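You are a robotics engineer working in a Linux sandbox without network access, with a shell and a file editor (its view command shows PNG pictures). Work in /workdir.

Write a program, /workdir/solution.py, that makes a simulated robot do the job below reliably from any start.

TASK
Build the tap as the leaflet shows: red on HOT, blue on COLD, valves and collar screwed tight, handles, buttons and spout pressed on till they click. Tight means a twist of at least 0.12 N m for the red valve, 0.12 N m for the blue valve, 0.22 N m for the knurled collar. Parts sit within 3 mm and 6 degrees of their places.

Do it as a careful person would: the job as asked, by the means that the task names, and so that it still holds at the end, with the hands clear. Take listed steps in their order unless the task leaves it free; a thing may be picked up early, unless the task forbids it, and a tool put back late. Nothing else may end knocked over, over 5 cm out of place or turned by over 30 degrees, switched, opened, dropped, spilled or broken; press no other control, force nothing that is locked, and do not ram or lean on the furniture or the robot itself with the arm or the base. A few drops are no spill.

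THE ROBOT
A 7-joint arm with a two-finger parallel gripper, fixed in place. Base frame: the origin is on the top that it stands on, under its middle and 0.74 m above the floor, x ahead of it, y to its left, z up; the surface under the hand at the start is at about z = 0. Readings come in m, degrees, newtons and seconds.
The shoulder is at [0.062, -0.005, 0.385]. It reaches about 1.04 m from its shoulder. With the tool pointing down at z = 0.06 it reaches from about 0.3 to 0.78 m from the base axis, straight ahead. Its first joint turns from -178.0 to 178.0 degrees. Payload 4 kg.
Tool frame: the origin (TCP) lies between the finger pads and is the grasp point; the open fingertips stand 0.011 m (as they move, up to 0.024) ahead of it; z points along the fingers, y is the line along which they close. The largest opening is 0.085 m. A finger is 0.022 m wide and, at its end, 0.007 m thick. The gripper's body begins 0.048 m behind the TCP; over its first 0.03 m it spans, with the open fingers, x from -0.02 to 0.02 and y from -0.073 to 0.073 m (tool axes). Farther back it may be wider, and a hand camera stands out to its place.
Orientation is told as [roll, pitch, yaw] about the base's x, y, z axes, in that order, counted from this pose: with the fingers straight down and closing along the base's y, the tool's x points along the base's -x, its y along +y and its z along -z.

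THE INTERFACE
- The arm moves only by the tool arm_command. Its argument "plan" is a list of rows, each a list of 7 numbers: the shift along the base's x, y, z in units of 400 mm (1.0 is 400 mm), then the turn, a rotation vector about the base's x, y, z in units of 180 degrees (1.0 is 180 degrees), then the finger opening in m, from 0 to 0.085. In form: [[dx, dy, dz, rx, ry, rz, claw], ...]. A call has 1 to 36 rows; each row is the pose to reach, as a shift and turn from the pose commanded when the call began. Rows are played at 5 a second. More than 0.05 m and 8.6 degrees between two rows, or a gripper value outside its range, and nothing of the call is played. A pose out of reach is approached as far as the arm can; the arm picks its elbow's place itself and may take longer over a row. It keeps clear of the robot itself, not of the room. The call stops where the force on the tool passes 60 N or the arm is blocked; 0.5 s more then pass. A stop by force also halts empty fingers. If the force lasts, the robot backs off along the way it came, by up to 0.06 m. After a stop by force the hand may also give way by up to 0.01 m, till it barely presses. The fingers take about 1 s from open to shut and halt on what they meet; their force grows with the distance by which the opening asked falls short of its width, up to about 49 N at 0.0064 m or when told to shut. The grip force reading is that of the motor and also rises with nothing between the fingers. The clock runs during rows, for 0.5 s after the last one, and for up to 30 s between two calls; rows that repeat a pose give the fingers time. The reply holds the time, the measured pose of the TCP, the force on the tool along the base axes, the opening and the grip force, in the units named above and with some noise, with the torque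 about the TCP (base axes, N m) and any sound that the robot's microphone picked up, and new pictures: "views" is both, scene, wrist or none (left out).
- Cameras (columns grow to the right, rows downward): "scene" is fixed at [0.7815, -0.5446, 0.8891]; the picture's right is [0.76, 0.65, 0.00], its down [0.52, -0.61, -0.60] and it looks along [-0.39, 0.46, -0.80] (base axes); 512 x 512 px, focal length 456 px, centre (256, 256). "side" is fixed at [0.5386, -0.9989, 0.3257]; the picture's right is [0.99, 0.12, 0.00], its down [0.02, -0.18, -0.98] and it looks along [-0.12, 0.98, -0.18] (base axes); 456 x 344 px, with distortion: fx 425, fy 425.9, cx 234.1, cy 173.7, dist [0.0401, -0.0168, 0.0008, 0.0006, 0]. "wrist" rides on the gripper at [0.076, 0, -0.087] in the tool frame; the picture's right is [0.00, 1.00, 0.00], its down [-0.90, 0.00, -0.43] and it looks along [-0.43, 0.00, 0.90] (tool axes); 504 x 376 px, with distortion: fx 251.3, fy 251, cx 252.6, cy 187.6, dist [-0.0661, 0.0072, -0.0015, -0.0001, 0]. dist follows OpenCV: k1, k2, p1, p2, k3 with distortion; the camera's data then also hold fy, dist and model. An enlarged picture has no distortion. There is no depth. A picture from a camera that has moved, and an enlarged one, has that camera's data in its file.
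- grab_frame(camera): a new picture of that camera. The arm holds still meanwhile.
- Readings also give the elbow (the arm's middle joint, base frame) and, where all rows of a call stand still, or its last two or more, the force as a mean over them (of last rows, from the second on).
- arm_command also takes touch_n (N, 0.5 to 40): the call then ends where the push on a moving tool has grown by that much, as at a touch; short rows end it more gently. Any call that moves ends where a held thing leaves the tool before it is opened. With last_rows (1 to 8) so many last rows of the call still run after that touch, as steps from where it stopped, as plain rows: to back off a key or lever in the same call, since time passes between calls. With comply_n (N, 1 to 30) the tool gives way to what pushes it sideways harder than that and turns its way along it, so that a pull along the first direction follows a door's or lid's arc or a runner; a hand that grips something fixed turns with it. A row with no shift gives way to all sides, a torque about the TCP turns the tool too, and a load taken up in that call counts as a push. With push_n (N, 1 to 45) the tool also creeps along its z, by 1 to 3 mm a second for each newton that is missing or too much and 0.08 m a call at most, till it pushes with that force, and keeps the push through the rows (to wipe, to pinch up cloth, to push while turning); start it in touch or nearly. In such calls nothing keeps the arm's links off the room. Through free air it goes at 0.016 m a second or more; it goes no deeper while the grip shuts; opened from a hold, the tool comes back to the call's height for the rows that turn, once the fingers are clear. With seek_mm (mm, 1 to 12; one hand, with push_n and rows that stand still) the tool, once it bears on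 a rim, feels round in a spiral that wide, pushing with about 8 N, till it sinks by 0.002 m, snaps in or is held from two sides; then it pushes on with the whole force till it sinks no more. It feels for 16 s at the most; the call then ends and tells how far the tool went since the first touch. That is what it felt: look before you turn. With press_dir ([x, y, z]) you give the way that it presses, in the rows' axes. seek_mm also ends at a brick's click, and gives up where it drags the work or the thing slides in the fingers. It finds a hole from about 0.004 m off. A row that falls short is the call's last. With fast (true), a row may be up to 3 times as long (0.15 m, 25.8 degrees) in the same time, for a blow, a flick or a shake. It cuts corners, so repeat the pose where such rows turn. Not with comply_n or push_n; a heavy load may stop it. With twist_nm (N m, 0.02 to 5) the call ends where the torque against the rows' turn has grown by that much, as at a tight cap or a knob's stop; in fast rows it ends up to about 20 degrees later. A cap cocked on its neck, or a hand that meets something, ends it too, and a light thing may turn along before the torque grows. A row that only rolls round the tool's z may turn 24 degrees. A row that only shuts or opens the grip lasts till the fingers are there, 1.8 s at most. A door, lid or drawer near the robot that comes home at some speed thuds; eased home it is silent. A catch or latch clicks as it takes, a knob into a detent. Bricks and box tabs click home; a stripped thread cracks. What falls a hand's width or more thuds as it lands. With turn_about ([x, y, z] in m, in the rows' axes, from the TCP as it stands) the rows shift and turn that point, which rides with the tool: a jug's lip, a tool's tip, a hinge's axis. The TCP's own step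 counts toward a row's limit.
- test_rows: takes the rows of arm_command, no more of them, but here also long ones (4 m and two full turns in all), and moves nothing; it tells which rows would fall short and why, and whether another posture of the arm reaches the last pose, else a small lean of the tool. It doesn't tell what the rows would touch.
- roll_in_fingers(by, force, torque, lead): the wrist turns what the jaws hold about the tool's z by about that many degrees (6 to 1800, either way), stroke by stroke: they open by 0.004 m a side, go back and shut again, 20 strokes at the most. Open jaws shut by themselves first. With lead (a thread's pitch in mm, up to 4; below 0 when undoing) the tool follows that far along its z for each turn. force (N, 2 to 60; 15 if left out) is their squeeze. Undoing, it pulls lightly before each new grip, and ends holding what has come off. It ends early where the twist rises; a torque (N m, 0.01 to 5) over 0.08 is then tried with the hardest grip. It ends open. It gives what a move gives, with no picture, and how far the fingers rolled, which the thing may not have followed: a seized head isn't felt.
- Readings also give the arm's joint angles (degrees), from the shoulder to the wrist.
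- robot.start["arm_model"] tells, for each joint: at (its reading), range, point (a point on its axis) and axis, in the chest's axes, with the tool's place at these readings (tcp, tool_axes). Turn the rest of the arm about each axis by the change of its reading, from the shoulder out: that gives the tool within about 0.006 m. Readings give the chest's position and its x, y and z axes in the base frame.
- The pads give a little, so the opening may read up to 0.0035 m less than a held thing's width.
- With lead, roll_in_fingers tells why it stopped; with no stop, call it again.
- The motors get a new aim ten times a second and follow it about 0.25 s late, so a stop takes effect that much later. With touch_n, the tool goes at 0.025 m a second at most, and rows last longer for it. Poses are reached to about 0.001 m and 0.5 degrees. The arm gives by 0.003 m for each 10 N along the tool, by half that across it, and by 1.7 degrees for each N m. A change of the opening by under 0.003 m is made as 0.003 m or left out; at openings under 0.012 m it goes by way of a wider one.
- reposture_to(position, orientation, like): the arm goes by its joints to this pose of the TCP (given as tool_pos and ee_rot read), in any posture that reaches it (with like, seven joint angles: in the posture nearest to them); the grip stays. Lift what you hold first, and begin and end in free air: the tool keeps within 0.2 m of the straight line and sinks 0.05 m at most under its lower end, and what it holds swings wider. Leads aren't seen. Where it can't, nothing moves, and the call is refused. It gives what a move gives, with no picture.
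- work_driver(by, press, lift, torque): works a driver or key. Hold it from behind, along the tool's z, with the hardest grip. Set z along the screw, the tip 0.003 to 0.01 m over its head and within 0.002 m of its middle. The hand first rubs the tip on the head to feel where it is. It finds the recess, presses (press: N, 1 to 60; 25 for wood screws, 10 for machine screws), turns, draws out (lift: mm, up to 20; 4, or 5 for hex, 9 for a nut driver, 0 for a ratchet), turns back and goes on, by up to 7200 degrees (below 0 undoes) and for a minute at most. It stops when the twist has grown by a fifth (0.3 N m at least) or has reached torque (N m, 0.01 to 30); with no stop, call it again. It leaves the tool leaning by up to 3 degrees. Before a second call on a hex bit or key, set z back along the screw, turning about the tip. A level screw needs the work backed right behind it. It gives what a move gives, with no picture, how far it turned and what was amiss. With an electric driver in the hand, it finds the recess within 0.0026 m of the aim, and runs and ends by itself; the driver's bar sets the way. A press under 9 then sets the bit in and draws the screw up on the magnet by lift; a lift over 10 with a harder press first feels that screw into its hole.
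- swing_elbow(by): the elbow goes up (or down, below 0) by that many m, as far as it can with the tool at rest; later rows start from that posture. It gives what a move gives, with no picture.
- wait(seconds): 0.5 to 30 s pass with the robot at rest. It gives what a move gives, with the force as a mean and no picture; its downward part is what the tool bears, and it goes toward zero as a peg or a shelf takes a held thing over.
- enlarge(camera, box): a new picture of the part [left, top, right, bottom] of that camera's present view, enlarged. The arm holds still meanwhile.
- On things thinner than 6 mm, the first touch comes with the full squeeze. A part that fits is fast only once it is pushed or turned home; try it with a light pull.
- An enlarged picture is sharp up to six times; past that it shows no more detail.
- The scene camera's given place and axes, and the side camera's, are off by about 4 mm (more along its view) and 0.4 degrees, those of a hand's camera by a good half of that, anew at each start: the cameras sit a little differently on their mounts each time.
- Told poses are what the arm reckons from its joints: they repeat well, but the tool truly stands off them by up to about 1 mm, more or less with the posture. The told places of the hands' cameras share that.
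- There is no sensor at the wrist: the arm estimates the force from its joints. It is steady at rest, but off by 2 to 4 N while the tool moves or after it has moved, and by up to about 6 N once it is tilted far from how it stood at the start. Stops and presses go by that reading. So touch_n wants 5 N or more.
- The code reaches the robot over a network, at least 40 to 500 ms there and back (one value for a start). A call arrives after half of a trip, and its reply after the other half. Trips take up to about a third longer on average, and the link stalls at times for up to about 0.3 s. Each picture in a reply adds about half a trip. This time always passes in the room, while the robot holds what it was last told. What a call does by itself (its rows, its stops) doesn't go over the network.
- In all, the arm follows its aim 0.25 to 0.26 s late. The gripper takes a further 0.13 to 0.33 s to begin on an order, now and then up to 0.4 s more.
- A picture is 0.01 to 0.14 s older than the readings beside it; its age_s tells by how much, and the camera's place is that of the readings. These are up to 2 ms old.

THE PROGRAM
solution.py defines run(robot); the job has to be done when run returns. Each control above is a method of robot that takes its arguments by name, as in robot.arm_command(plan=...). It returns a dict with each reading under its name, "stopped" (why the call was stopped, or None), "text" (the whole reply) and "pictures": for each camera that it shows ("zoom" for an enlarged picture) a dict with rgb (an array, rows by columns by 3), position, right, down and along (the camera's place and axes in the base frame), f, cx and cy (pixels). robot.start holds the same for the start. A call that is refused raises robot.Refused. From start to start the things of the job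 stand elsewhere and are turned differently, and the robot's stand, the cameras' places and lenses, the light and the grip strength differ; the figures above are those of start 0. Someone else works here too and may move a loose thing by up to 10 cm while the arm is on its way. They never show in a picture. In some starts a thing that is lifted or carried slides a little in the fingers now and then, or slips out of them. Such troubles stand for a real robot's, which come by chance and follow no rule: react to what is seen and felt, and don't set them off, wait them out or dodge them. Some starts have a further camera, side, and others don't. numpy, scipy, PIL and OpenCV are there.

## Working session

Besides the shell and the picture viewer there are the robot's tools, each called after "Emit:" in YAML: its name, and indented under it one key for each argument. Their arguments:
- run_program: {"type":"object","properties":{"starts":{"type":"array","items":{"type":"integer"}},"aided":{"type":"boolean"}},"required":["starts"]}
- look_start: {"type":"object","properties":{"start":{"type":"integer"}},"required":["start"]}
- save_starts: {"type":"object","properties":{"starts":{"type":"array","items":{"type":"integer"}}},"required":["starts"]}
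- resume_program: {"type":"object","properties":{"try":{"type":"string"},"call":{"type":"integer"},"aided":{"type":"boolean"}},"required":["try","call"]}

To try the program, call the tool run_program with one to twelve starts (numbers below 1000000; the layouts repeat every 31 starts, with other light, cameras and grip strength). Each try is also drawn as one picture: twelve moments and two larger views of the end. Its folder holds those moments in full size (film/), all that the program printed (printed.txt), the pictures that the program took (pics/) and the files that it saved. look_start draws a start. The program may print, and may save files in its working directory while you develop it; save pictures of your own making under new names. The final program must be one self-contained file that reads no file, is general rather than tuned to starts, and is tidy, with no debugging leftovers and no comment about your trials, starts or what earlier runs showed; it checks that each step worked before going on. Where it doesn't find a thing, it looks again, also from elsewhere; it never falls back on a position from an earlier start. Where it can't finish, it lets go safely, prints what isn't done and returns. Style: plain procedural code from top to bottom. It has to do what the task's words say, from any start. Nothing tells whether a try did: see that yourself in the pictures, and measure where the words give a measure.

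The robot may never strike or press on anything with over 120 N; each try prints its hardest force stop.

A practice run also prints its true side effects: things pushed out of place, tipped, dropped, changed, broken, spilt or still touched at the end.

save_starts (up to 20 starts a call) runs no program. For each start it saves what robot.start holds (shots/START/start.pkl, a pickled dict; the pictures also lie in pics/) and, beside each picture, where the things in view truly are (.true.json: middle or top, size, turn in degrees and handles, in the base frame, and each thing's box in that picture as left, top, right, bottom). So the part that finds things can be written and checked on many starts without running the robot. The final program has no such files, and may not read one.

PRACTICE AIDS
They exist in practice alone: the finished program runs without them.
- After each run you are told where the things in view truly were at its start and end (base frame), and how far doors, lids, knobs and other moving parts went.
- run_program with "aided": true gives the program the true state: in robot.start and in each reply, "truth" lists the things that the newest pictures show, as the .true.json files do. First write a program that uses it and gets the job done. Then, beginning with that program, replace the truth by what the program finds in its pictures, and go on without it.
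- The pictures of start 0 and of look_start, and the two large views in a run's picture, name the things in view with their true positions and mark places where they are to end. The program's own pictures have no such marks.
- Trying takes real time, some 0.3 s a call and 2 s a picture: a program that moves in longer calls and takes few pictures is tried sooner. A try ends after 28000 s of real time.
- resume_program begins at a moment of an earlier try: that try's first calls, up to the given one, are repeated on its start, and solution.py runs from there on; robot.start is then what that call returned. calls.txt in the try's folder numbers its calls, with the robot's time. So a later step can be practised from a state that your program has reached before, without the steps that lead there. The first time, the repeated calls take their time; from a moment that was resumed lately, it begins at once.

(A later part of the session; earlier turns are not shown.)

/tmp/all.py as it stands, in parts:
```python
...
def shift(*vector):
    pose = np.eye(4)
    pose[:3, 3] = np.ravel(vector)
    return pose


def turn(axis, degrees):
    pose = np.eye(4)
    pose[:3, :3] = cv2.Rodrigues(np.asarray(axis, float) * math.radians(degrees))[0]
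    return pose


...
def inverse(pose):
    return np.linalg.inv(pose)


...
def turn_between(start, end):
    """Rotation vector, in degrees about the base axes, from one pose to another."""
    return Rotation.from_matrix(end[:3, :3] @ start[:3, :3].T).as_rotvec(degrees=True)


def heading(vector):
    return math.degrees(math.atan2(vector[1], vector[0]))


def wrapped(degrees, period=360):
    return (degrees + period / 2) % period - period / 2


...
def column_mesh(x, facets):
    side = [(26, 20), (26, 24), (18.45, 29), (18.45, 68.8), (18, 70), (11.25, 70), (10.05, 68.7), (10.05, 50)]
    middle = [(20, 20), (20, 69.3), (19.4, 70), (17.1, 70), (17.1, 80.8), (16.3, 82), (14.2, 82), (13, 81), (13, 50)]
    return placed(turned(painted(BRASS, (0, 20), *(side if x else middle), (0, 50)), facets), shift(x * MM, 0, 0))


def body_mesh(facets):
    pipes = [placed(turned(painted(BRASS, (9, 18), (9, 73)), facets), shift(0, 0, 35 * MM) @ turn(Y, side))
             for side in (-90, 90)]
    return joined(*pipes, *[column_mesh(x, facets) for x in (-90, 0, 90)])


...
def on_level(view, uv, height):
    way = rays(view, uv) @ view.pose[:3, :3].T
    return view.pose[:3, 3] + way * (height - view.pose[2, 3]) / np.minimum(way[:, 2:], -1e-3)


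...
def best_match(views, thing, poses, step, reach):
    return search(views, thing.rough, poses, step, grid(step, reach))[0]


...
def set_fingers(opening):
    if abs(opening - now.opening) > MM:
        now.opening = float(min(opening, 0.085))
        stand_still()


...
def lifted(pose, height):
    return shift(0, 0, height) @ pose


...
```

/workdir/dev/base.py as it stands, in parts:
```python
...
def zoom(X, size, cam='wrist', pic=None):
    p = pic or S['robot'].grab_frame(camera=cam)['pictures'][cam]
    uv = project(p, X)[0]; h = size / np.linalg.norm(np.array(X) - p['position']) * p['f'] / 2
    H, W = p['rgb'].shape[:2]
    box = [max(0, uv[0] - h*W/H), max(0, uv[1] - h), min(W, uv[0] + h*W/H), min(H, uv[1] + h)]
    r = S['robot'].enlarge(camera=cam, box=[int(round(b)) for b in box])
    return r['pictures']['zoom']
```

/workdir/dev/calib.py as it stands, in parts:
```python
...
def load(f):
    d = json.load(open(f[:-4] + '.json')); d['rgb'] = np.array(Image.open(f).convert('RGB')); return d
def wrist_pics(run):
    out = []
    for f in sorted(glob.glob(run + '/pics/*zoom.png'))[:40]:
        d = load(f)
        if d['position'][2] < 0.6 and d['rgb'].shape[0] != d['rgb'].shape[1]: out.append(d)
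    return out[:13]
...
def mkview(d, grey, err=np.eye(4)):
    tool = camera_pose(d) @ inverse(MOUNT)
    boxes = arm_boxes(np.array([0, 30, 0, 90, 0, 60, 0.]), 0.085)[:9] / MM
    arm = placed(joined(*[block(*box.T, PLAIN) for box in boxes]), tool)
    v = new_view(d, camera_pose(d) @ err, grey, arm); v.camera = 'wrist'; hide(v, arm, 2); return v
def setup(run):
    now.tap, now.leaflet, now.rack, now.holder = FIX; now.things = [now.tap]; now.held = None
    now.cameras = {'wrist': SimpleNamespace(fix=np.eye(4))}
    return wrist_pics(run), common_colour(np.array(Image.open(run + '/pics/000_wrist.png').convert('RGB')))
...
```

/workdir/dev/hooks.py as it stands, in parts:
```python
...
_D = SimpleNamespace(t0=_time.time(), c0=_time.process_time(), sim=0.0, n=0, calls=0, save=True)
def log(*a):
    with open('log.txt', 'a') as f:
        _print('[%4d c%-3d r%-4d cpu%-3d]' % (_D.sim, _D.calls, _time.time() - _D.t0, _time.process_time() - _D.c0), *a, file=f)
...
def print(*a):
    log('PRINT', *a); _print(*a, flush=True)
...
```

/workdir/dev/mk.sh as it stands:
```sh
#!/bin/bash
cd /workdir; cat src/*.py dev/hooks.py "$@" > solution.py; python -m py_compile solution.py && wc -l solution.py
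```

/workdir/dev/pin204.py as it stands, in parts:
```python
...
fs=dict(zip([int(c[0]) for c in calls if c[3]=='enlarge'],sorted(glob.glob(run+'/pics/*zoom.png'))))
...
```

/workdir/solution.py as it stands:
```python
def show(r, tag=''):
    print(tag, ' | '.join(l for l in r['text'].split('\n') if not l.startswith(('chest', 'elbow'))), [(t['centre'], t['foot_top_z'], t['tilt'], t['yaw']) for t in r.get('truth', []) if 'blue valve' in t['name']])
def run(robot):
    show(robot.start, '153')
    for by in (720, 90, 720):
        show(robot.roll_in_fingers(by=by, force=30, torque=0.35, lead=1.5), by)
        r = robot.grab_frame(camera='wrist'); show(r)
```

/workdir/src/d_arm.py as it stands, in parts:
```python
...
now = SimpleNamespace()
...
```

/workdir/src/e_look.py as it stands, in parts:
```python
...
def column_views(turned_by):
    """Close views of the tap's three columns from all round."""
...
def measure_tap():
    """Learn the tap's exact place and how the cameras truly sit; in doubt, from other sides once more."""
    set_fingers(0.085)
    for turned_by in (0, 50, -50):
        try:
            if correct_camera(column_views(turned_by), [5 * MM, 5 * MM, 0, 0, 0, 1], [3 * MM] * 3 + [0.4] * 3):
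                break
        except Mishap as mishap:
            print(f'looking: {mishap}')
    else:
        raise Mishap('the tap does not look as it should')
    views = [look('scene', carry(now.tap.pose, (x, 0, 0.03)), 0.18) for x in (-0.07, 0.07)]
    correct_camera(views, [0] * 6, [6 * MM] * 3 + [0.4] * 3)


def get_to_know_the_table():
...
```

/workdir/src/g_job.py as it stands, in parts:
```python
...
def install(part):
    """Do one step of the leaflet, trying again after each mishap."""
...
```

```bash
cd /workdir && cat >> dev/pin204.py <<'E'
print('tap',now.tap.pose[:3,3]/MM,heading(now.tap.pose[:,0]),'fix',fix[:3,3]/MM,turn_between(np.eye(4),fix))
for c in (137,149,166,171,174,178,187,190,202,205,219,222,224):
    v=mkview(load(fs[c]),grey,fix)
    pose,e=fit([v],column_mesh(90,32),now.tap.pose,[3*MM,3*MM,0.1*MM,0,0,0],4*MM)
    print(c,'column shift',(pose-now.tap.pose)[:3,3]/MM,'%.2f'%e,'cam',v.pose[:3,3]/MM,'age',load(fs[c])['age_s'])
E
python dev/pin204.py | tail -14; grep -n -B2 -A22 "^def travel" src/d_arm.py; grep -n -A18 "^def swing(" src/d_arm.py
```

```text
tap [403.09 311.21   0.  ] -1.3866399957322122 fix [ 1.37  0.37 -0.44] [-0.4  -0.24  1.45]
137 column shift [-1.67 -3.32 -0.02] 0.24 cam [489.82 180.62 117.9 ] age 0.026
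149 column shift [0.3 2.4 0. ] 0.52 cam [491.93 234.55 248.66] age 0.038
166 column shift [0.1  2.35 0.01] 0.58 cam [555.85 265.2  266.33] age 0.036
171 column shift [-0.77  2.96  0.  ] 0.62 cam [588.98 375.6  324.46] age 0.026
174 column shift [0.82 3.85 0.  ] 0.57 cam [560.9  214.21 324.45] age 0.054
178 column shift [0.3  2.38 0.01] 0.52 cam [512.23 239.62 239.71] age 0.033
187 column shift [-0.09  3.63  0.  ] 0.60 cam [598.81 261.51 324.46] age 0.049
190 column shift [-0.64  2.31 -0.  ] 0.59 cam [542.79 415.2  324.46] age 0.037
202 column shift [-0.67  2.83  0.  ] 0.63 cam [588.78 375.6  324.46] age 0.045
205 column shift [-0.12  1.65  0.  ] 0.47 cam [427.3  404.08 324.26] age 0.036
219 column shift [-0.3  2.6  0. ] 0.69 cam [534.57 337.72 346.  ] age 0.032
222 column shift [0.6  1.43 0.  ] 0.47 cam [388.4  357.69 324.56] age 0.056
224 column shift [0.38 1.87 0.  ] 0.46 cam [425.7  341.69 244.06] age 0.055
322-
323-
324:def travel(goal, joints):
325-    """Take the hand to a pose and posture by a way that is clear of everything known."""
326-    points = obstacles()
327-    if (miss(goal) < 0.1 and norm(turn_between(now.tool, goal)) < 20 and joint_span(now.joints, joints) < 70
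328-            and line_is_clear(now.tool, goal, joints, points)):
329-        return move(goal)
330-    for reluctance in (2, 100, 100):
331-        way = (best_route(goal, joints, points, reluctance, MARGIN)
332-               or best_route(goal, joints, points, reluctance, MARGIN / 2))
333-        if not way:
334-            break
335-        start, route = way
336-        if miss(start) < MM:
337-            for posture in route[1:]:
338-                swing(posture)
339-            return move(goal)
340-        move(start)
341-    command('swing_elbow', now.aim, by=0.2)
342-    raise Mishap('there is no clear way for the arm')
343-
344-
345-def cheapest(options, judge, slack=0.5):
346-    """Of (cost, option) pairs the best, as (cost, result); judge(option) gives a further cost and the result."""
257:def swing(end):
258-    """Go to these joint angles, all joints together, in stages that tip a held part only a little."""
259-    downs = [tool_pose(joints)[2, :3] for joints in np.linspace(now.joints, end, 12)]
260-    tipping = sum(angle_between(a, b) for a, b in zip(downs, downs[1:])) if now.held else 0
261-    stages = 1 + int(max(joint_span(now.joints[:6], end[:6]) / 60, tipping / 30))
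262-    for joints in np.linspace(now.joints, end, stages + 1)[1:]:
263-        swing_at_once(joints)
264-
265-
266-def routes(first, last):
267-    """Ways between two postures, as lists of postures: direct, or by a posture near the middle."""
268-    yield [first, last]
269-    for b, d, e, f in itertools.product((0, -8, -16, -26, -40), (0, -20, 20), (0, -50, 50), (0, -30, 30)):
270-        bend = (first + last) / 2 * (1, 1, 0, 1, 1, 1, 1) + (0, b, 0, d, e, f, 0)
271-        if ((bend > JOINT_LOW) & (bend < JOINT_HIGH)).all():
272-            yield [first, bend, last]
273-
274-
275-def winding_route(first, last, points, margin):
```

```bash
cd /workdir && cat > dev/calib3.py <<'E'
__name__='x'
exec(open('/workdir/dev/calib.py').read())
run='runs/066_start204'
pics,grey=setup(run)
def per_view(tap,fix):
    for i,d in enumerate(pics[1:]):
        v=mkview(d,grey,fix); x=(-90,0,90)[i%3]
        pose,e=fit([v],body_mesh(32),tap,[3*MM,3*MM,0.01*MM,0,0,0],4*MM)
        print('   ',i//3,x,(pose-tap)[:2,3]/MM,'%.2f'%e,'cam',v.pose[:3,3]/MM,'along',v.pose[:3,2],d['age_s'])
vs=[mkview(d,grey) for d in pics]
now.tap.pose=best_match(vs[:1],now.tap,[shift(0.4,0.31,0)],1.5*MM,0.035)[1]
for start in (3,6,10):
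    vs=[mkview(d,grey) for d in pics[1:]]; told=vs[0].pose
    pose,e=fit(vs,body_mesh(32),now.tap.pose,[5*MM,5*MM,0,0,0,1],start*MM,sway=[3*MM]*3+[0.4]*3); fix=inverse(told)@vs[0].pose
    print(start,'%.2f'%e,pose[:2,3]/MM,heading(pose[:,0]),fix[:3,3]/MM,turn_between(np.eye(4),fix))
per_view(pose,fix)
print('true tap, no fix'); per_view(shift(0.4,0.31,0),np.eye(4))
E
python dev/calib3.py; head -32 runs/066_start204/calls.txt | awk '{printf "%s:%s:%s ", $1,$2,substr($4,1,5)} END{print ""}'
```

```text
3 0.56 [403.09 311.21] -1.3866399957322122 [ 1.37  0.37 -0.44] [-0.4  -0.24  1.45]
6 0.55 [403.08 311.21] -1.3038848243085686 [ 1.26  0.41 -0.44] [-0.39 -0.21  1.38]
10 0.55 [403.08 311.21] -1.250785941396503 [ 1.17  0.41 -0.44] [-0.39 -0.18  1.33]
    0 -90 [-0.04  0.06] 0.70 cam [416.62 236.13 247.07] along [-0.09  0.43 -0.9 ] 0.042
    0 0 [-0.18  0.05] 0.55 cam [416.52 236.13 247.07] along [-0.09  0.43 -0.9 ] 0.032
    0 90 [0.1  0.13] 0.69 cam [416.52 236.13 247.07] along [-0.09  0.43 -0.9 ] 0.026
    1 -90 [ 0.01 -0.02] 0.82 cam [462.35 360.01 246.57] along [-0.32 -0.29 -0.9 ] 0.052
    1 0 [ 0.01 -0.04] 0.66 cam [462.35 360.11 246.67] along [-0.32 -0.29 -0.9 ] 0.056
    1 90 [ 0.08 -0.04] 0.81 cam [462.35 360.21 246.77] along [-0.32 -0.29 -0.9 ] 0.039
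    2 -90 [ 0.14 -0.05] 0.72 cam [333.54 334.56 247.37] along [ 0.41 -0.14 -0.9 ] 0.046
    2 0 [ 0.05 -0.24] 0.52 cam [333.54 334.66 247.47] along [ 0.41 -0.14 -0.9 ] 0.03
    2 90 [ 1.33 -0.33] 0.65 cam [333.54 334.66 247.47] along [ 0.41 -0.14 -0.9 ] 0.033
    3 -90 [-0.47  1.06] 0.60 cam [372.72 466.17 184.79] along [ 0.18 -0.81 -0.56] 0.03
    3 0 [-1.69  0.84] 0.58 cam [372.62 466.17 184.89] along [ 0.18 -0.81 -0.56] 0.047
    3 90 [-0.73  0.04] 0.76 cam [372.62 466.17 184.89] along [ 0.18 -0.81 -0.56] 0.041
true tap, no fix
    0 -90 [ 5.15 -0.64] 0.63 cam [417.8 236.2 246.5] along [-0.09  0.42 -0.9 ] 0.042
    0 0 [ 3.9  -0.44] 0.57 cam [417.7 236.2 246.5] along [-0.09  0.42 -0.9 ] 0.032
    0 90 [4.21 0.01] 0.69 cam [417.7 236.2 246.5] along [-0.09  0.42 -0.9 ] 0.026
    1 -90 [4.26 3.06] 0.65 cam [461.7 361.  246. ] along [-0.32 -0.29 -0.9 ] 0.052
    1 0 [3.99 2.97] 0.55 cam [461.7 361.1 246.1] along [-0.32 -0.29 -0.9 ] 0.056
    1 90 [3.47 3.04] 0.72 cam [461.7 361.2 246.2] along [-0.32 -0.29 -0.9 ] 0.039
    2 -90 [1.61 0.73] 0.75 cam [333.  333.5 246.8] along [ 0.41 -0.13 -0.9 ] 0.046
    2 0 [1.19 0.76] 0.63 cam [333.  333.6 246.9] along [ 0.41 -0.13 -0.9 ] 0.03
    2 90 [1.26 0.67] 0.81 cam [333.  333.6 246.9] along [ 0.41 -0.13 -0.9 ] 0.033
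    3 -90 [1.66 3.65] 0.59 cam [371.6 465.8 184.2] along [ 0.18 -0.8  -0.57] 0.03
    3 0 [0.33 4.38] 0.51 cam [371.5 465.8 184.3] along [ 0.18 -0.8  -0.57] 0.047
    3 90 [-1.44  4.  ] 0.42 cam [371.5 465.8 184.3] along [ 0.18 -0.8  -0.57] 0.041
1:0.5:enlar 2:2.3:enlar 3:2.7:enlar 4:2.9:enlar 5:3.6:enlar 6:5.5:arm_c 7:20.0:repos 8:20.8:arm_c 9:20.9:enlar 10:21.1:enlar 11:21.3:enlar 12:21.5:enlar 13:28.4:repos 14:29.2:arm_c 15:29.3:enlar 16:29.4:enlar 17:29.6:enlar 18:36.6:repos 19:37.4:arm_c 20:37.5:enlar 21:37.6:enlar 22:37.8:enlar 23:43.1:repos 24:43.9:arm_c 25:44.0:enlar 26:44.1:enlar 27:44.3:enlar 28:45.3:enlar 29:45.5:enlar 30:46.0:enlar 31:46.3:enlar 32:49.1:enlar 
```

```bash
cd /workdir && cat > dev/calib4.py <<'E'
import sys, pickle; K=int(sys.argv[1]); __name__='x'
exec(open('/workdir/dev/calib.py').read())
seen={}
for r in sorted(glob.glob('runs/05[1-9]_*')+glob.glob('runs/06[1-6]_*')):
    if len(glob.glob(r+'/pics/*zoom.png'))>25: seen[r.split('_')[1]]=r
res={}
for run in sorted(seen.values())[K::2]:
    try:
        pics,grey=setup(run)
        base=[mkview(d,grey) for d in pics]; vs=base
        c=on_level(vs[2],np.array([vs[2].rgb.shape[1::-1]])/2,0.05)[0]; a=on_level(vs[1],np.array([vs[1].rgb.shape[1::-1]])/2,0.05)[0]
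        yaw=round(heading(c-a)/45)*45
        p0=best_match(vs[:1],now.tap,[shift(c[0],c[1],0)@turn(Z,yaw+0.7*(-1)**len(res))],1.5*MM,0.035)[1]
        out=[]
        for roll in (0.4,0.1,0.05,0.03,0.015,0):
            vs=[SimpleNamespace(**vars(v)) for v in base[1:]]
            pose,e=fit(vs,body_mesh(32),p0,[5*MM,5*MM,0,0,0,1],6*MM,sway=[3*MM]*3+[0.4,0.4,roll])
            out.append((wrapped(heading(pose[:,0])-yaw,360),e))
        res[run]=out
    except Exception as ex: print(run,repr(ex))
pickle.dump(res,open('/tmp/cal%d.pkl'%K,'wb'))
E
(timeout 560 python dev/calib4.py 0 & timeout 560 python dev/calib4.py 1; wait); python - <<'E'
import pickle,numpy as np
r={**pickle.load(open('/tmp/cal0.pkl','rb')),**pickle.load(open('/tmp/cal1.pkl','rb'))}
r={k:v for k,v in r.items() if v[0][1]>0.45}
a=np.array(list(r.values())); print(len(a))
np.set_printoptions(precision=2,suppress=True)
print('mean',a[...,0].mean(0)); print('rms',np.sqrt((a[...,0]**2).mean(0))); print('max',abs(a[...,0]).max(0)); print('edges',a[...,1].mean(0),a[...,1].min(0))
for k in sorted(r,key=lambda k:-abs(r[k][0][0]))[:5]: print(k,np.array(r[k])[:,0])
E
```

```text
Traceback (most recent call last):
  File "<stdin>", line 2, in <module>
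FileNotFoundError: [Errno 2] No such file or directory: '/tmp/cal0.pkl'
```

```bash
cd /workdir && sed -i "s|        res\[run\]=out|        res[run]=out; pickle.dump(res,open('/tmp/cal%d.pkl'%K,'wb'))|" dev/calib4.py && cat > /tmp/rep.py <<'E'
import pickle,numpy as np
r={**pickle.load(open('/tmp/cal0.pkl','rb')),**pickle.load(open('/tmp/cal1.pkl','rb'))}
n=len(r); r={k:v for k,v in r.items() if v[0][1]>0.45}
a=np.array(list(r.values())); print(n,len(a))
np.set_printoptions(precision=2,suppress=True)
print('mean',a[...,0].mean(0)); print('rms',np.sqrt((a[...,0]**2).mean(0))); print('max',abs(a[...,0]).max(0)); print('edges',a[...,1].mean(0),a[...,1].min(0))
for k in sorted(r,key=lambda k:-abs(r[k][0][0]))[:5]: print(k,np.array(r[k])[:,0])
E
export OMP_NUM_THREADS=1 OPENBLAS_NUM_THREADS=1; (python dev/calib4.py 0 & python dev/calib4.py 1; wait); python /tmp/rep.py
```

```text
99 99
mean [-0.07 -0.03 -0.03 -0.03 -0.03 -0.03]
rms [0.33 0.19 0.18 0.19 0.19 0.19]
max [1.24 0.67 0.63 0.64 0.64 0.64]
edges [0.67 0.67 0.67 0.67 0.67 0.67] [0.53 0.53 0.53 0.53 0.53 0.53]
runs/066_start204 [-1.24  0.22  0.21  0.21  0.21  0.21]
runs/066_start214 [-1.1  -0.18 -0.04 -0.01  0.    0.01]
runs/056_start111 [-0.84 -0.67 -0.54 -0.5  -0.48 -0.48]
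runs/059_start177 [-0.83 -0.57 -0.45 -0.4  -0.38 -0.38]
runs/059_start170 [ 0.64  0.2   0.01 -0.05 -0.07 -0.08]
```

```bash
cd /workdir && python - <<'E'
p='src/e_look.py'; s=open(p).read()
a='''    """Learn the tap's exact place and how the cameras truly sit; in doubt, from other sides once more."""
    set_fingers(0.085)
    for turned_by in (0, 50, -50):
        try:
            if correct_camera(column_views(turned_by), [5 * MM, 5 * MM, 0, 0, 0, 1], [3 * MM] * 3 + [0.4] * 3):
'''
b='''    """Learn the tap's exact place and how the cameras truly sit; in doubt, from other sides once more.

    From above, a roll of the wrist camera looks like a turn of the tap, so that roll is left little play.
    """
    set_fingers(0.085)
    for turned_by in (0, 50, -50):
        try:
            if correct_camera(column_views(turned_by), [5 * MM, 5 * MM, 0, 0, 0, 1], [3 * MM] * 3 + [0.4, 0.4, 0.05]):
'''
assert a in s; s=s.replace(a,b); open(p,'w').write(s)
E
cat > dev/r_hex.py <<'E'

_D.high, _D.refuse = True, True
_real_reach = reach_down
_real_screw = screw_tight
def screw_tight(part):
    global reach_down
    if _D.high:
        _D.high = False
        reach_down = lambda tool, *a: _real_reach(lifted(tool, 6.5 * MM), *a)
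    try: return _real_screw(part)
    finally: reach_down = _real_reach
_real_correct = correct_camera
def correct_camera(views, *a):
    if _D.refuse and now.tap.pose[1, 3] > 0.2:
        _D.refuse = False; log('FORCED second look'); return False
    return _real_correct(views, *a)
def build():
    _D.save = False
    get_to_know_the_table()
    for part in now.parts[:2]: install(part)
E
dev/mk.sh dev/r_hex.py; diff -r old/src_062 src | grep -c '^[<>]'
```

```text
2077 solution.py
69
```

Emit:
run_program:
  starts: [213,204]

```text
start 213: the program ran to its end; ended at 519 s after 167 calls; force stops 0; side effects: none; picture: runs/071_start213/film.png
truly, at the start (base frame, m): valve shroud middle [0.774, -0.101, 0.01], turned -138.0 degrees; valve shroud middle [0.751, -0.214, 0.01], turned 157.0 degrees; white spout liner middle [0.417, 0.191, 0.016], turned 69.0 degrees; red valve middle [0.325, -0.054, 0.012], turned -96.0 degrees; red cross handle middle [0.502, -0.171, 0.011], turned 91.0 degrees; red index button middle [0.17, -0.053, 0.008], turned 60.0 degrees; blue valve middle [0.458, 0.116, 0.012], turned 137.0 degrees; blue cross handle middle [0.592, -0.264, 0.011], turned -22.0 degrees; blue index button middle [0.526, -0.362, 0.008], turned 132.0 degrees; knurled collar middle [0.318, -0.295, 0.012], turned -6.0 degrees; swan neck spout middle [0.252, 0.182, 0.081], turned -45.0 degrees; leaflet middle [0.6, 0.213, 0.133], turned -44.0 degrees
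truly, at the end (base frame, m): valve shroud middle [0.774, -0.101, 0.01], turned -138.0 degrees; valve shroud middle [0.751, -0.214, 0.01], turned 157.0 degrees; white spout liner middle [0.417, 0.191, 0.016], turned 69.0 degrees; red valve middle [0.368, 0.071, 0.078], turned 1.0 degrees; red cross handle middle [0.502, -0.171, 0.011], turned 91.0 degrees; red index button middle [0.17, -0.053, 0.008], turned 60.0 degrees; blue valve middle [0.495, -0.057, 0.078], turned -165.0 degrees; blue cross handle middle [0.592, -0.264, 0.011], turned -22.0 degrees; blue index button middle [0.526, -0.362, 0.008], turned 132.0 degrees; knurled collar middle [0.318, -0.295, 0.012], turned -6.0 degrees; swan neck spout middle [0.252, 0.182, 0.081], turned -45.0 degrees; leaflet middle [0.6, 0.213, 0.133], turned -44.0 degrees
red valve on HOT: it is not home
Not done: shroud on HOT, shroud on COLD, red handle on HOT, blue handle on COLD, red button on HOT, blue button on COLD, liner, collar, spout
real 400

start 204: the program ran to its end; ended at 456 s after 162 calls; force stops 0; side effects: none; picture: runs/071_start204/film.png
truly, at the start (base frame, m): valve shroud middle [0.503, 0.459, 0.01], turned 86.0 degrees; valve shroud middle [0.372, 0.402, 0.01], turned 20.0 degrees; white spout liner middle [0.498, 0.162, 0.016], turned -142.0 degrees; red valve middle [0.247, 0.392, 0.012], turned 148.0 degrees; red cross handle middle [0.721, 0.062, 0.011], turned -43.0 degrees; red index button middle [0.479, 0.11, 0.008], turned 149.0 degrees; blue valve middle [0.398, 0.209, 0.012], turned -107.0 degrees; blue cross handle middle [0.653, 0.247, 0.011], turned -71.0 degrees; blue index button middle [0.776, 0.201, 0.008], turned -167.0 degrees; knurled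 collar middle [0.57, 0.149, 0.012], turned 49.0 degrees; swan neck spout middle [0.15, 0.307, 0.081], turned 0.0 degrees
truly, at the end (base frame, m): valve shroud middle [0.503, 0.459, 0.01], turned 86.0 degrees; valve shroud middle [0.372, 0.402, 0.01], turned 20.0 degrees; white spout liner middle [0.498, 0.162, 0.016], turned -142.0 degrees; red valve middle [0.31, 0.31, 0.078], turned -165.0 degrees; red cross handle middle [0.721, 0.062, 0.011], turned -43.0 degrees; red index button middle [0.479, 0.11, 0.008], turned 149.0 degrees; blue valve middle [0.49, 0.31, 0.078], turned -177.0 degrees; blue cross handle middle [0.653, 0.247, 0.011], turned -71.0 degrees; blue index button middle [0.776, 0.201, 0.008], turned -167.0 degrees; knurled collar middle [0.57, 0.149, 0.012], turned 49.0 degrees; swan neck spout middle [0.15, 0.307, 0.081], turned 0.0 degrees; leaflet middle [0.362, 0.618, 0.133], turned 0.0 degrees
red valve on HOT: it is not home
Not done: shroud on HOT, shroud on COLD, red handle on HOT, blue handle on COLD, red button on HOT, blue button on COLD, liner, collar, spout
real 377
```

```bash
cd /workdir && ls && ls src && ls runs | tail -20 && for d in runs/071_start*; do echo == $d; grep -E "roll_|PRINT|FORCED|camera" $d/log.txt | cut -c1-200 | head -50; done
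```

```text
__pycache__
dev
old
pics
runs
shots
solution.py
src
start0
a_geo.py
b_see.py
c_things.py
d_arm.py
e_look.py
f_plan.py
g_job.py
h_run.py
065_start186
065_start197
066_start203
066_start204
066_start205
066_start206
066_start207
066_start208
066_start209
066_start210
066_start211
066_start212
066_start213
066_start214
067_start213
068_start210
069_start210
070_start204
071_start204
071_start213
== runs/071_start204
[  40 c27  r28   cpu2  ] FORCED second look
[  70 c48  r51   cpu6  ]   camera wrist [ 0.2305  1.1328 -0.1581] [-0.1435  0.1946  0.008 ] tap [0.4031 0.3111 0.    ] 0.07841053206698807 [0. 0. 1.]
[  70 c50  r54   cpu7  ]   camera scene [-2.3491  5.6451  0.1804] [0.3833 0.2652 0.0974] tap [0.4031 0.3111 0.    ] 0.07841053206698807 [0. 0. 1.]
[ 152 c106 r142  cpu31 ]    . roll_ 0 (-91.5 0.4 112.6 | yaw 105.3 tilt 0.1) w8.1 F [ 0.  -0.1 -2.3] J [ 50  40  -2 115   2  25  52] {'by': 720, 'force': 30, 'torque': 0.35, 'lead': 1.5} >> fingers ro
[ 154 c108 r144  cpu31 ] PRINT red valve on HOT: it is not home
[ 213 c115 r189  cpu32 ]    . roll_ 0 (-89.9 -1.9 100.1 | yaw -75.4 tilt 0.6) w41.6 F [ 0.4 -0.4 -2.3] J [ 69  44  28 117 -42  30 -86] {'by': 720, 'force': 30, 'torque': 0.35, 'lead': 1.5} >> fingers 
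[ 256 c116 r227  cpu32 ]    . roll_ 0 (-89.7 -1.0 99.3 | yaw -46.5 tilt 1.2) w41.2 F [ 0.7 -0.3 -3.3] J [ 63  43  18 115 -30  27 -69] {'by': 720, 'force': 30, 'torque': 0.35, 'lead': 1.5} >> fingers r
[ 269 c117 r237  cpu32 ]    . roll_ 0 (-89.9 -1.0 99.2 | yaw -46.0 tilt 1.1) w36.0 F [-1.9  0.5 -2.3] J [ 63  43  18 116 -29  27 -68] {'by': 90, 'force': 30, 'torque': 0.35, 'lead': 1.5} >> fingers ro
[ 395 c155 r333  cpu42 ]    . roll_ 0 (89.9 -1.9 102.2 | yaw -90.9 tilt 0.7) w41.6 F [-0.5 -1.6 -1.7] J [  47   52   21   89  -25   44 -106] {'by': 720, 'force': 30, 'torque': 0.35, 'lead': 1.5} >> fi
[ 438 c156 r362  cpu42 ]    . roll_ 0 (89.3 -1.1 102.9 | yaw -58.8 tilt 1.0) w41.2 F [ 0.3  1.5 -1.5] J [ 44  51  15  88 -19  43 -79] {'by': 720, 'force': 30, 'torque': 0.35, 'lead': 1.5} >> fingers r
[ 450 c157 r373  cpu42 ]    . roll_ 0 (89.2 -0.9 102.9 | yaw -58.4 tilt 1.0) w36.4 F [ 0.   0.1 -0.8] J [ 44  51  15  88 -18  43 -79] {'by': 90, 'force': 30, 'torque': 0.35, 'lead': 1.5} >> fingers ro
[ 455 c162 r377  cpu42 ] PRINT Not done: shroud on HOT, shroud on COLD, red handle on HOT, blue handle on COLD, red button on HOT, blue button on COLD, liner, collar, spout
[ 455 c162 r377  cpu42 ] PRINT real 377
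== runs/071_start213
[  47 c26  r35   cpu5  ]   camera wrist [-0.1488  3.9855  1.8734] [-0.0507 -0.0687 -0.0352] tap [0.4316 0.0087 0.    ] -45.02606562785571 [0. 0. 1.]
[  47 c28  r38   cpu6  ]   camera scene [-0.0187  6.7546  4.1532] [-0.1073 -0.0464 -0.3206] tap [0.4316 0.0087 0.    ] -45.02606562785571 [0. 0. 1.]
[ 224 c94  r183  cpu33 ]    . roll_ 0 (-88.7 -1.7 109.7 | yaw -44.0 tilt 0.2) w13.6 F [-0.5  0.1  0. ] J [ 31  38  25 132 -50  20 -51] {'by': 720, 'force': 30, 'torque': 0.35, 'lead': 1.5} >> fingers 
[ 226 c96  r185  cpu33 ] PRINT red valve on HOT: it is not home
[ 277 c103 r218  cpu34 ]    . roll_ 0 (-89.0 -0.9 97.7 | yaw 11.6 tilt 0.8) w41.2 F [ 0.3 -1.3  0. ] J [ 20  38  10 131 -26  13 -21] {'by': 720, 'force': 30, 'torque': 0.35, 'lead': 1.5} >> fingers ro
[ 291 c104 r227  cpu34 ]    . roll_ 0 (-89.0 -0.9 97.8 | yaw -15.6 tilt 0.7) w41.2 F [ 0.3 -0.9  0.2] J [ 24  38  15 131 -38  14 -36] {'by': 90, 'force': 30, 'torque': 0.35, 'lead': 1.5} >> fingers ro
[ 455 c160 r358  cpu56 ]    . roll_ 0 (90.9 -1.1 98.5 | yaw -31.0 tilt 0.3) w41.6 F [ 0.3 -0.4 -0.2] J [  9  46  25 109 -34  33 -37] {'by': 720, 'force': 30, 'torque': 0.35, 'lead': 1.5} >> fingers ro
[ 499 c161 r387  cpu56 ]    . roll_ 0 (92.1 -4.0 98.1 | yaw -60.6 tilt 0.7) w41.2 F [ 1.2 -0.3 -0.2] J [ 11  46  28 110 -39  33 -62] {'by': 720, 'force': 30, 'torque': 0.35, 'lead': 1.5} >> fingers ro
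[ 512 c162 r396  cpu56 ]    . roll_ 0 (92.1 -4.0 98.0 | yaw -60.9 tilt 0.5) w36.4 F [-0.9 -0.5  0.4] J [ 11  47  28 110 -39  33 -62] {'by': 90, 'force': 30, 'torque': 0.35, 'lead': 1.5} >> fingers rol
[ 518 c167 r400  cpu56 ] PRINT Not done: shroud on HOT, shroud on COLD, red handle on HOT, blue handle on COLD, red button on HOT, blue button on COLD, liner, collar, spout
[ 518 c167 r400  cpu56 ] PRINT real 400
```

```bash
cd /workdir && cat src/*.py > solution.py && python -m py_compile solution.py && wc -l solution.py && awk 'length>120' solution.py | wc -l && grep -nE "open\(|truth|pickle|imwrite|\.save|DEBUG|debug" solution.py; grep -n "print(" solution.py; python -m pyflakes solution.py 2>&1 | head
```

```text
1939 solution.py
0
1135:        print(f'looking: {mishap}')
1305:            print(f'looking: {mishap}')
1895:            print(f'{part.name}: {mishap}')
1937:            print(mishap)
1939:    print('Not done: ' + ', '.join(missing) if missing else 'The tap is built.')
python3.13: No module named pyflakes
```

```bash
cd /workdir && cp solution.py old/final_072.py && md5sum solution.py && sed -n 1865,1939p solution.py
```

```text
5ce2a09e9543df144e836c5b992410c7  solution.py
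    if not now.held:
        pick_up(part)
    if now.held:
        deliver(part)


def install(part):
    """Do one step of the leaflet, trying again after each mishap."""
    mishaps = []
    for attempt in range(24):
        now.repeats = max(mishaps.count(mishaps[-1]) - 1 if mishaps else 0, attempt // 4)
        if now.repeats > 7:
            break
        try:
            if part.pose is None:
                back_off()
                spread_fingers(0.085)
                find_again(part)
            if not sits(part, part.landing + 3 * MM) or part.kind == 'spout' and not now.clicked:
                fetch(part)
            if part.pose is None or not on_column(part, carry(part.pose, 0.03 * Z)):
                continue
            if not seen_to_sit(part, part.landing + 3 * MM):
                raise Mishap('it does not sit right')
            if not fasten(part) or not seen_to_sit(part, part.home + 3.3 * MM):
                raise Mishap('it is not home')
            spin = heading((inverse(now.tap.pose) @ part.pose)[:, 0])
            part.pose, part.done = now.tap.pose @ shift(part.x, 0, part.home) @ turn(Z, spin), True
            return
        except Mishap as mishap:
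            print(f'{part.name}: {mishap}')
            mishaps.append(str(mishap))


# ---------------------------------------------------------------- the job

def begin(robot):
    now.robot, now.clicked, now.held, now.hold, now.opening = robot, False, None, None, 0.085
    take_readings(robot.start)
    now.aim, now.aim_weight, now.repeats, now.dice = now.tool, 2, 0, np.random.default_rng(0)
    now.cameras = {name: new_camera(name, robot.start['pictures'][name]) for name in ('scene', 'wrist')}
    now.tap, now.leaflet, now.rack, now.holder = new_fixtures()
    now.parts = new_parts()
    now.things = [now.tap, now.leaflet, now.rack, now.holder, *now.parts]


def build():
    get_to_know_the_table()
    for part in now.parts:
        install(part)
        if not part.done:
            break


def withdraw():
    """Set down what is still held and take the hand up and away."""
    if now.held:
        try:
            put_on_table(now.held)
        except Mishap:
            if now.held:
                move(lifted(now.aim, -now.tool[2, 3]), step=0.01, touch_n=6)
                let_go(now.held, now.width + 0.016, LIFT)
    back_off()


def run(robot):
    begin(robot)
    for stage in (build, withdraw):
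        try:
            stage()
        except Mishap as mishap:
            print(mishap)
    missing = [part.name for part in now.parts if not part.done]
    print('Not done: ' + ', '.join(missing) if missing else 'The tap is built.')
```

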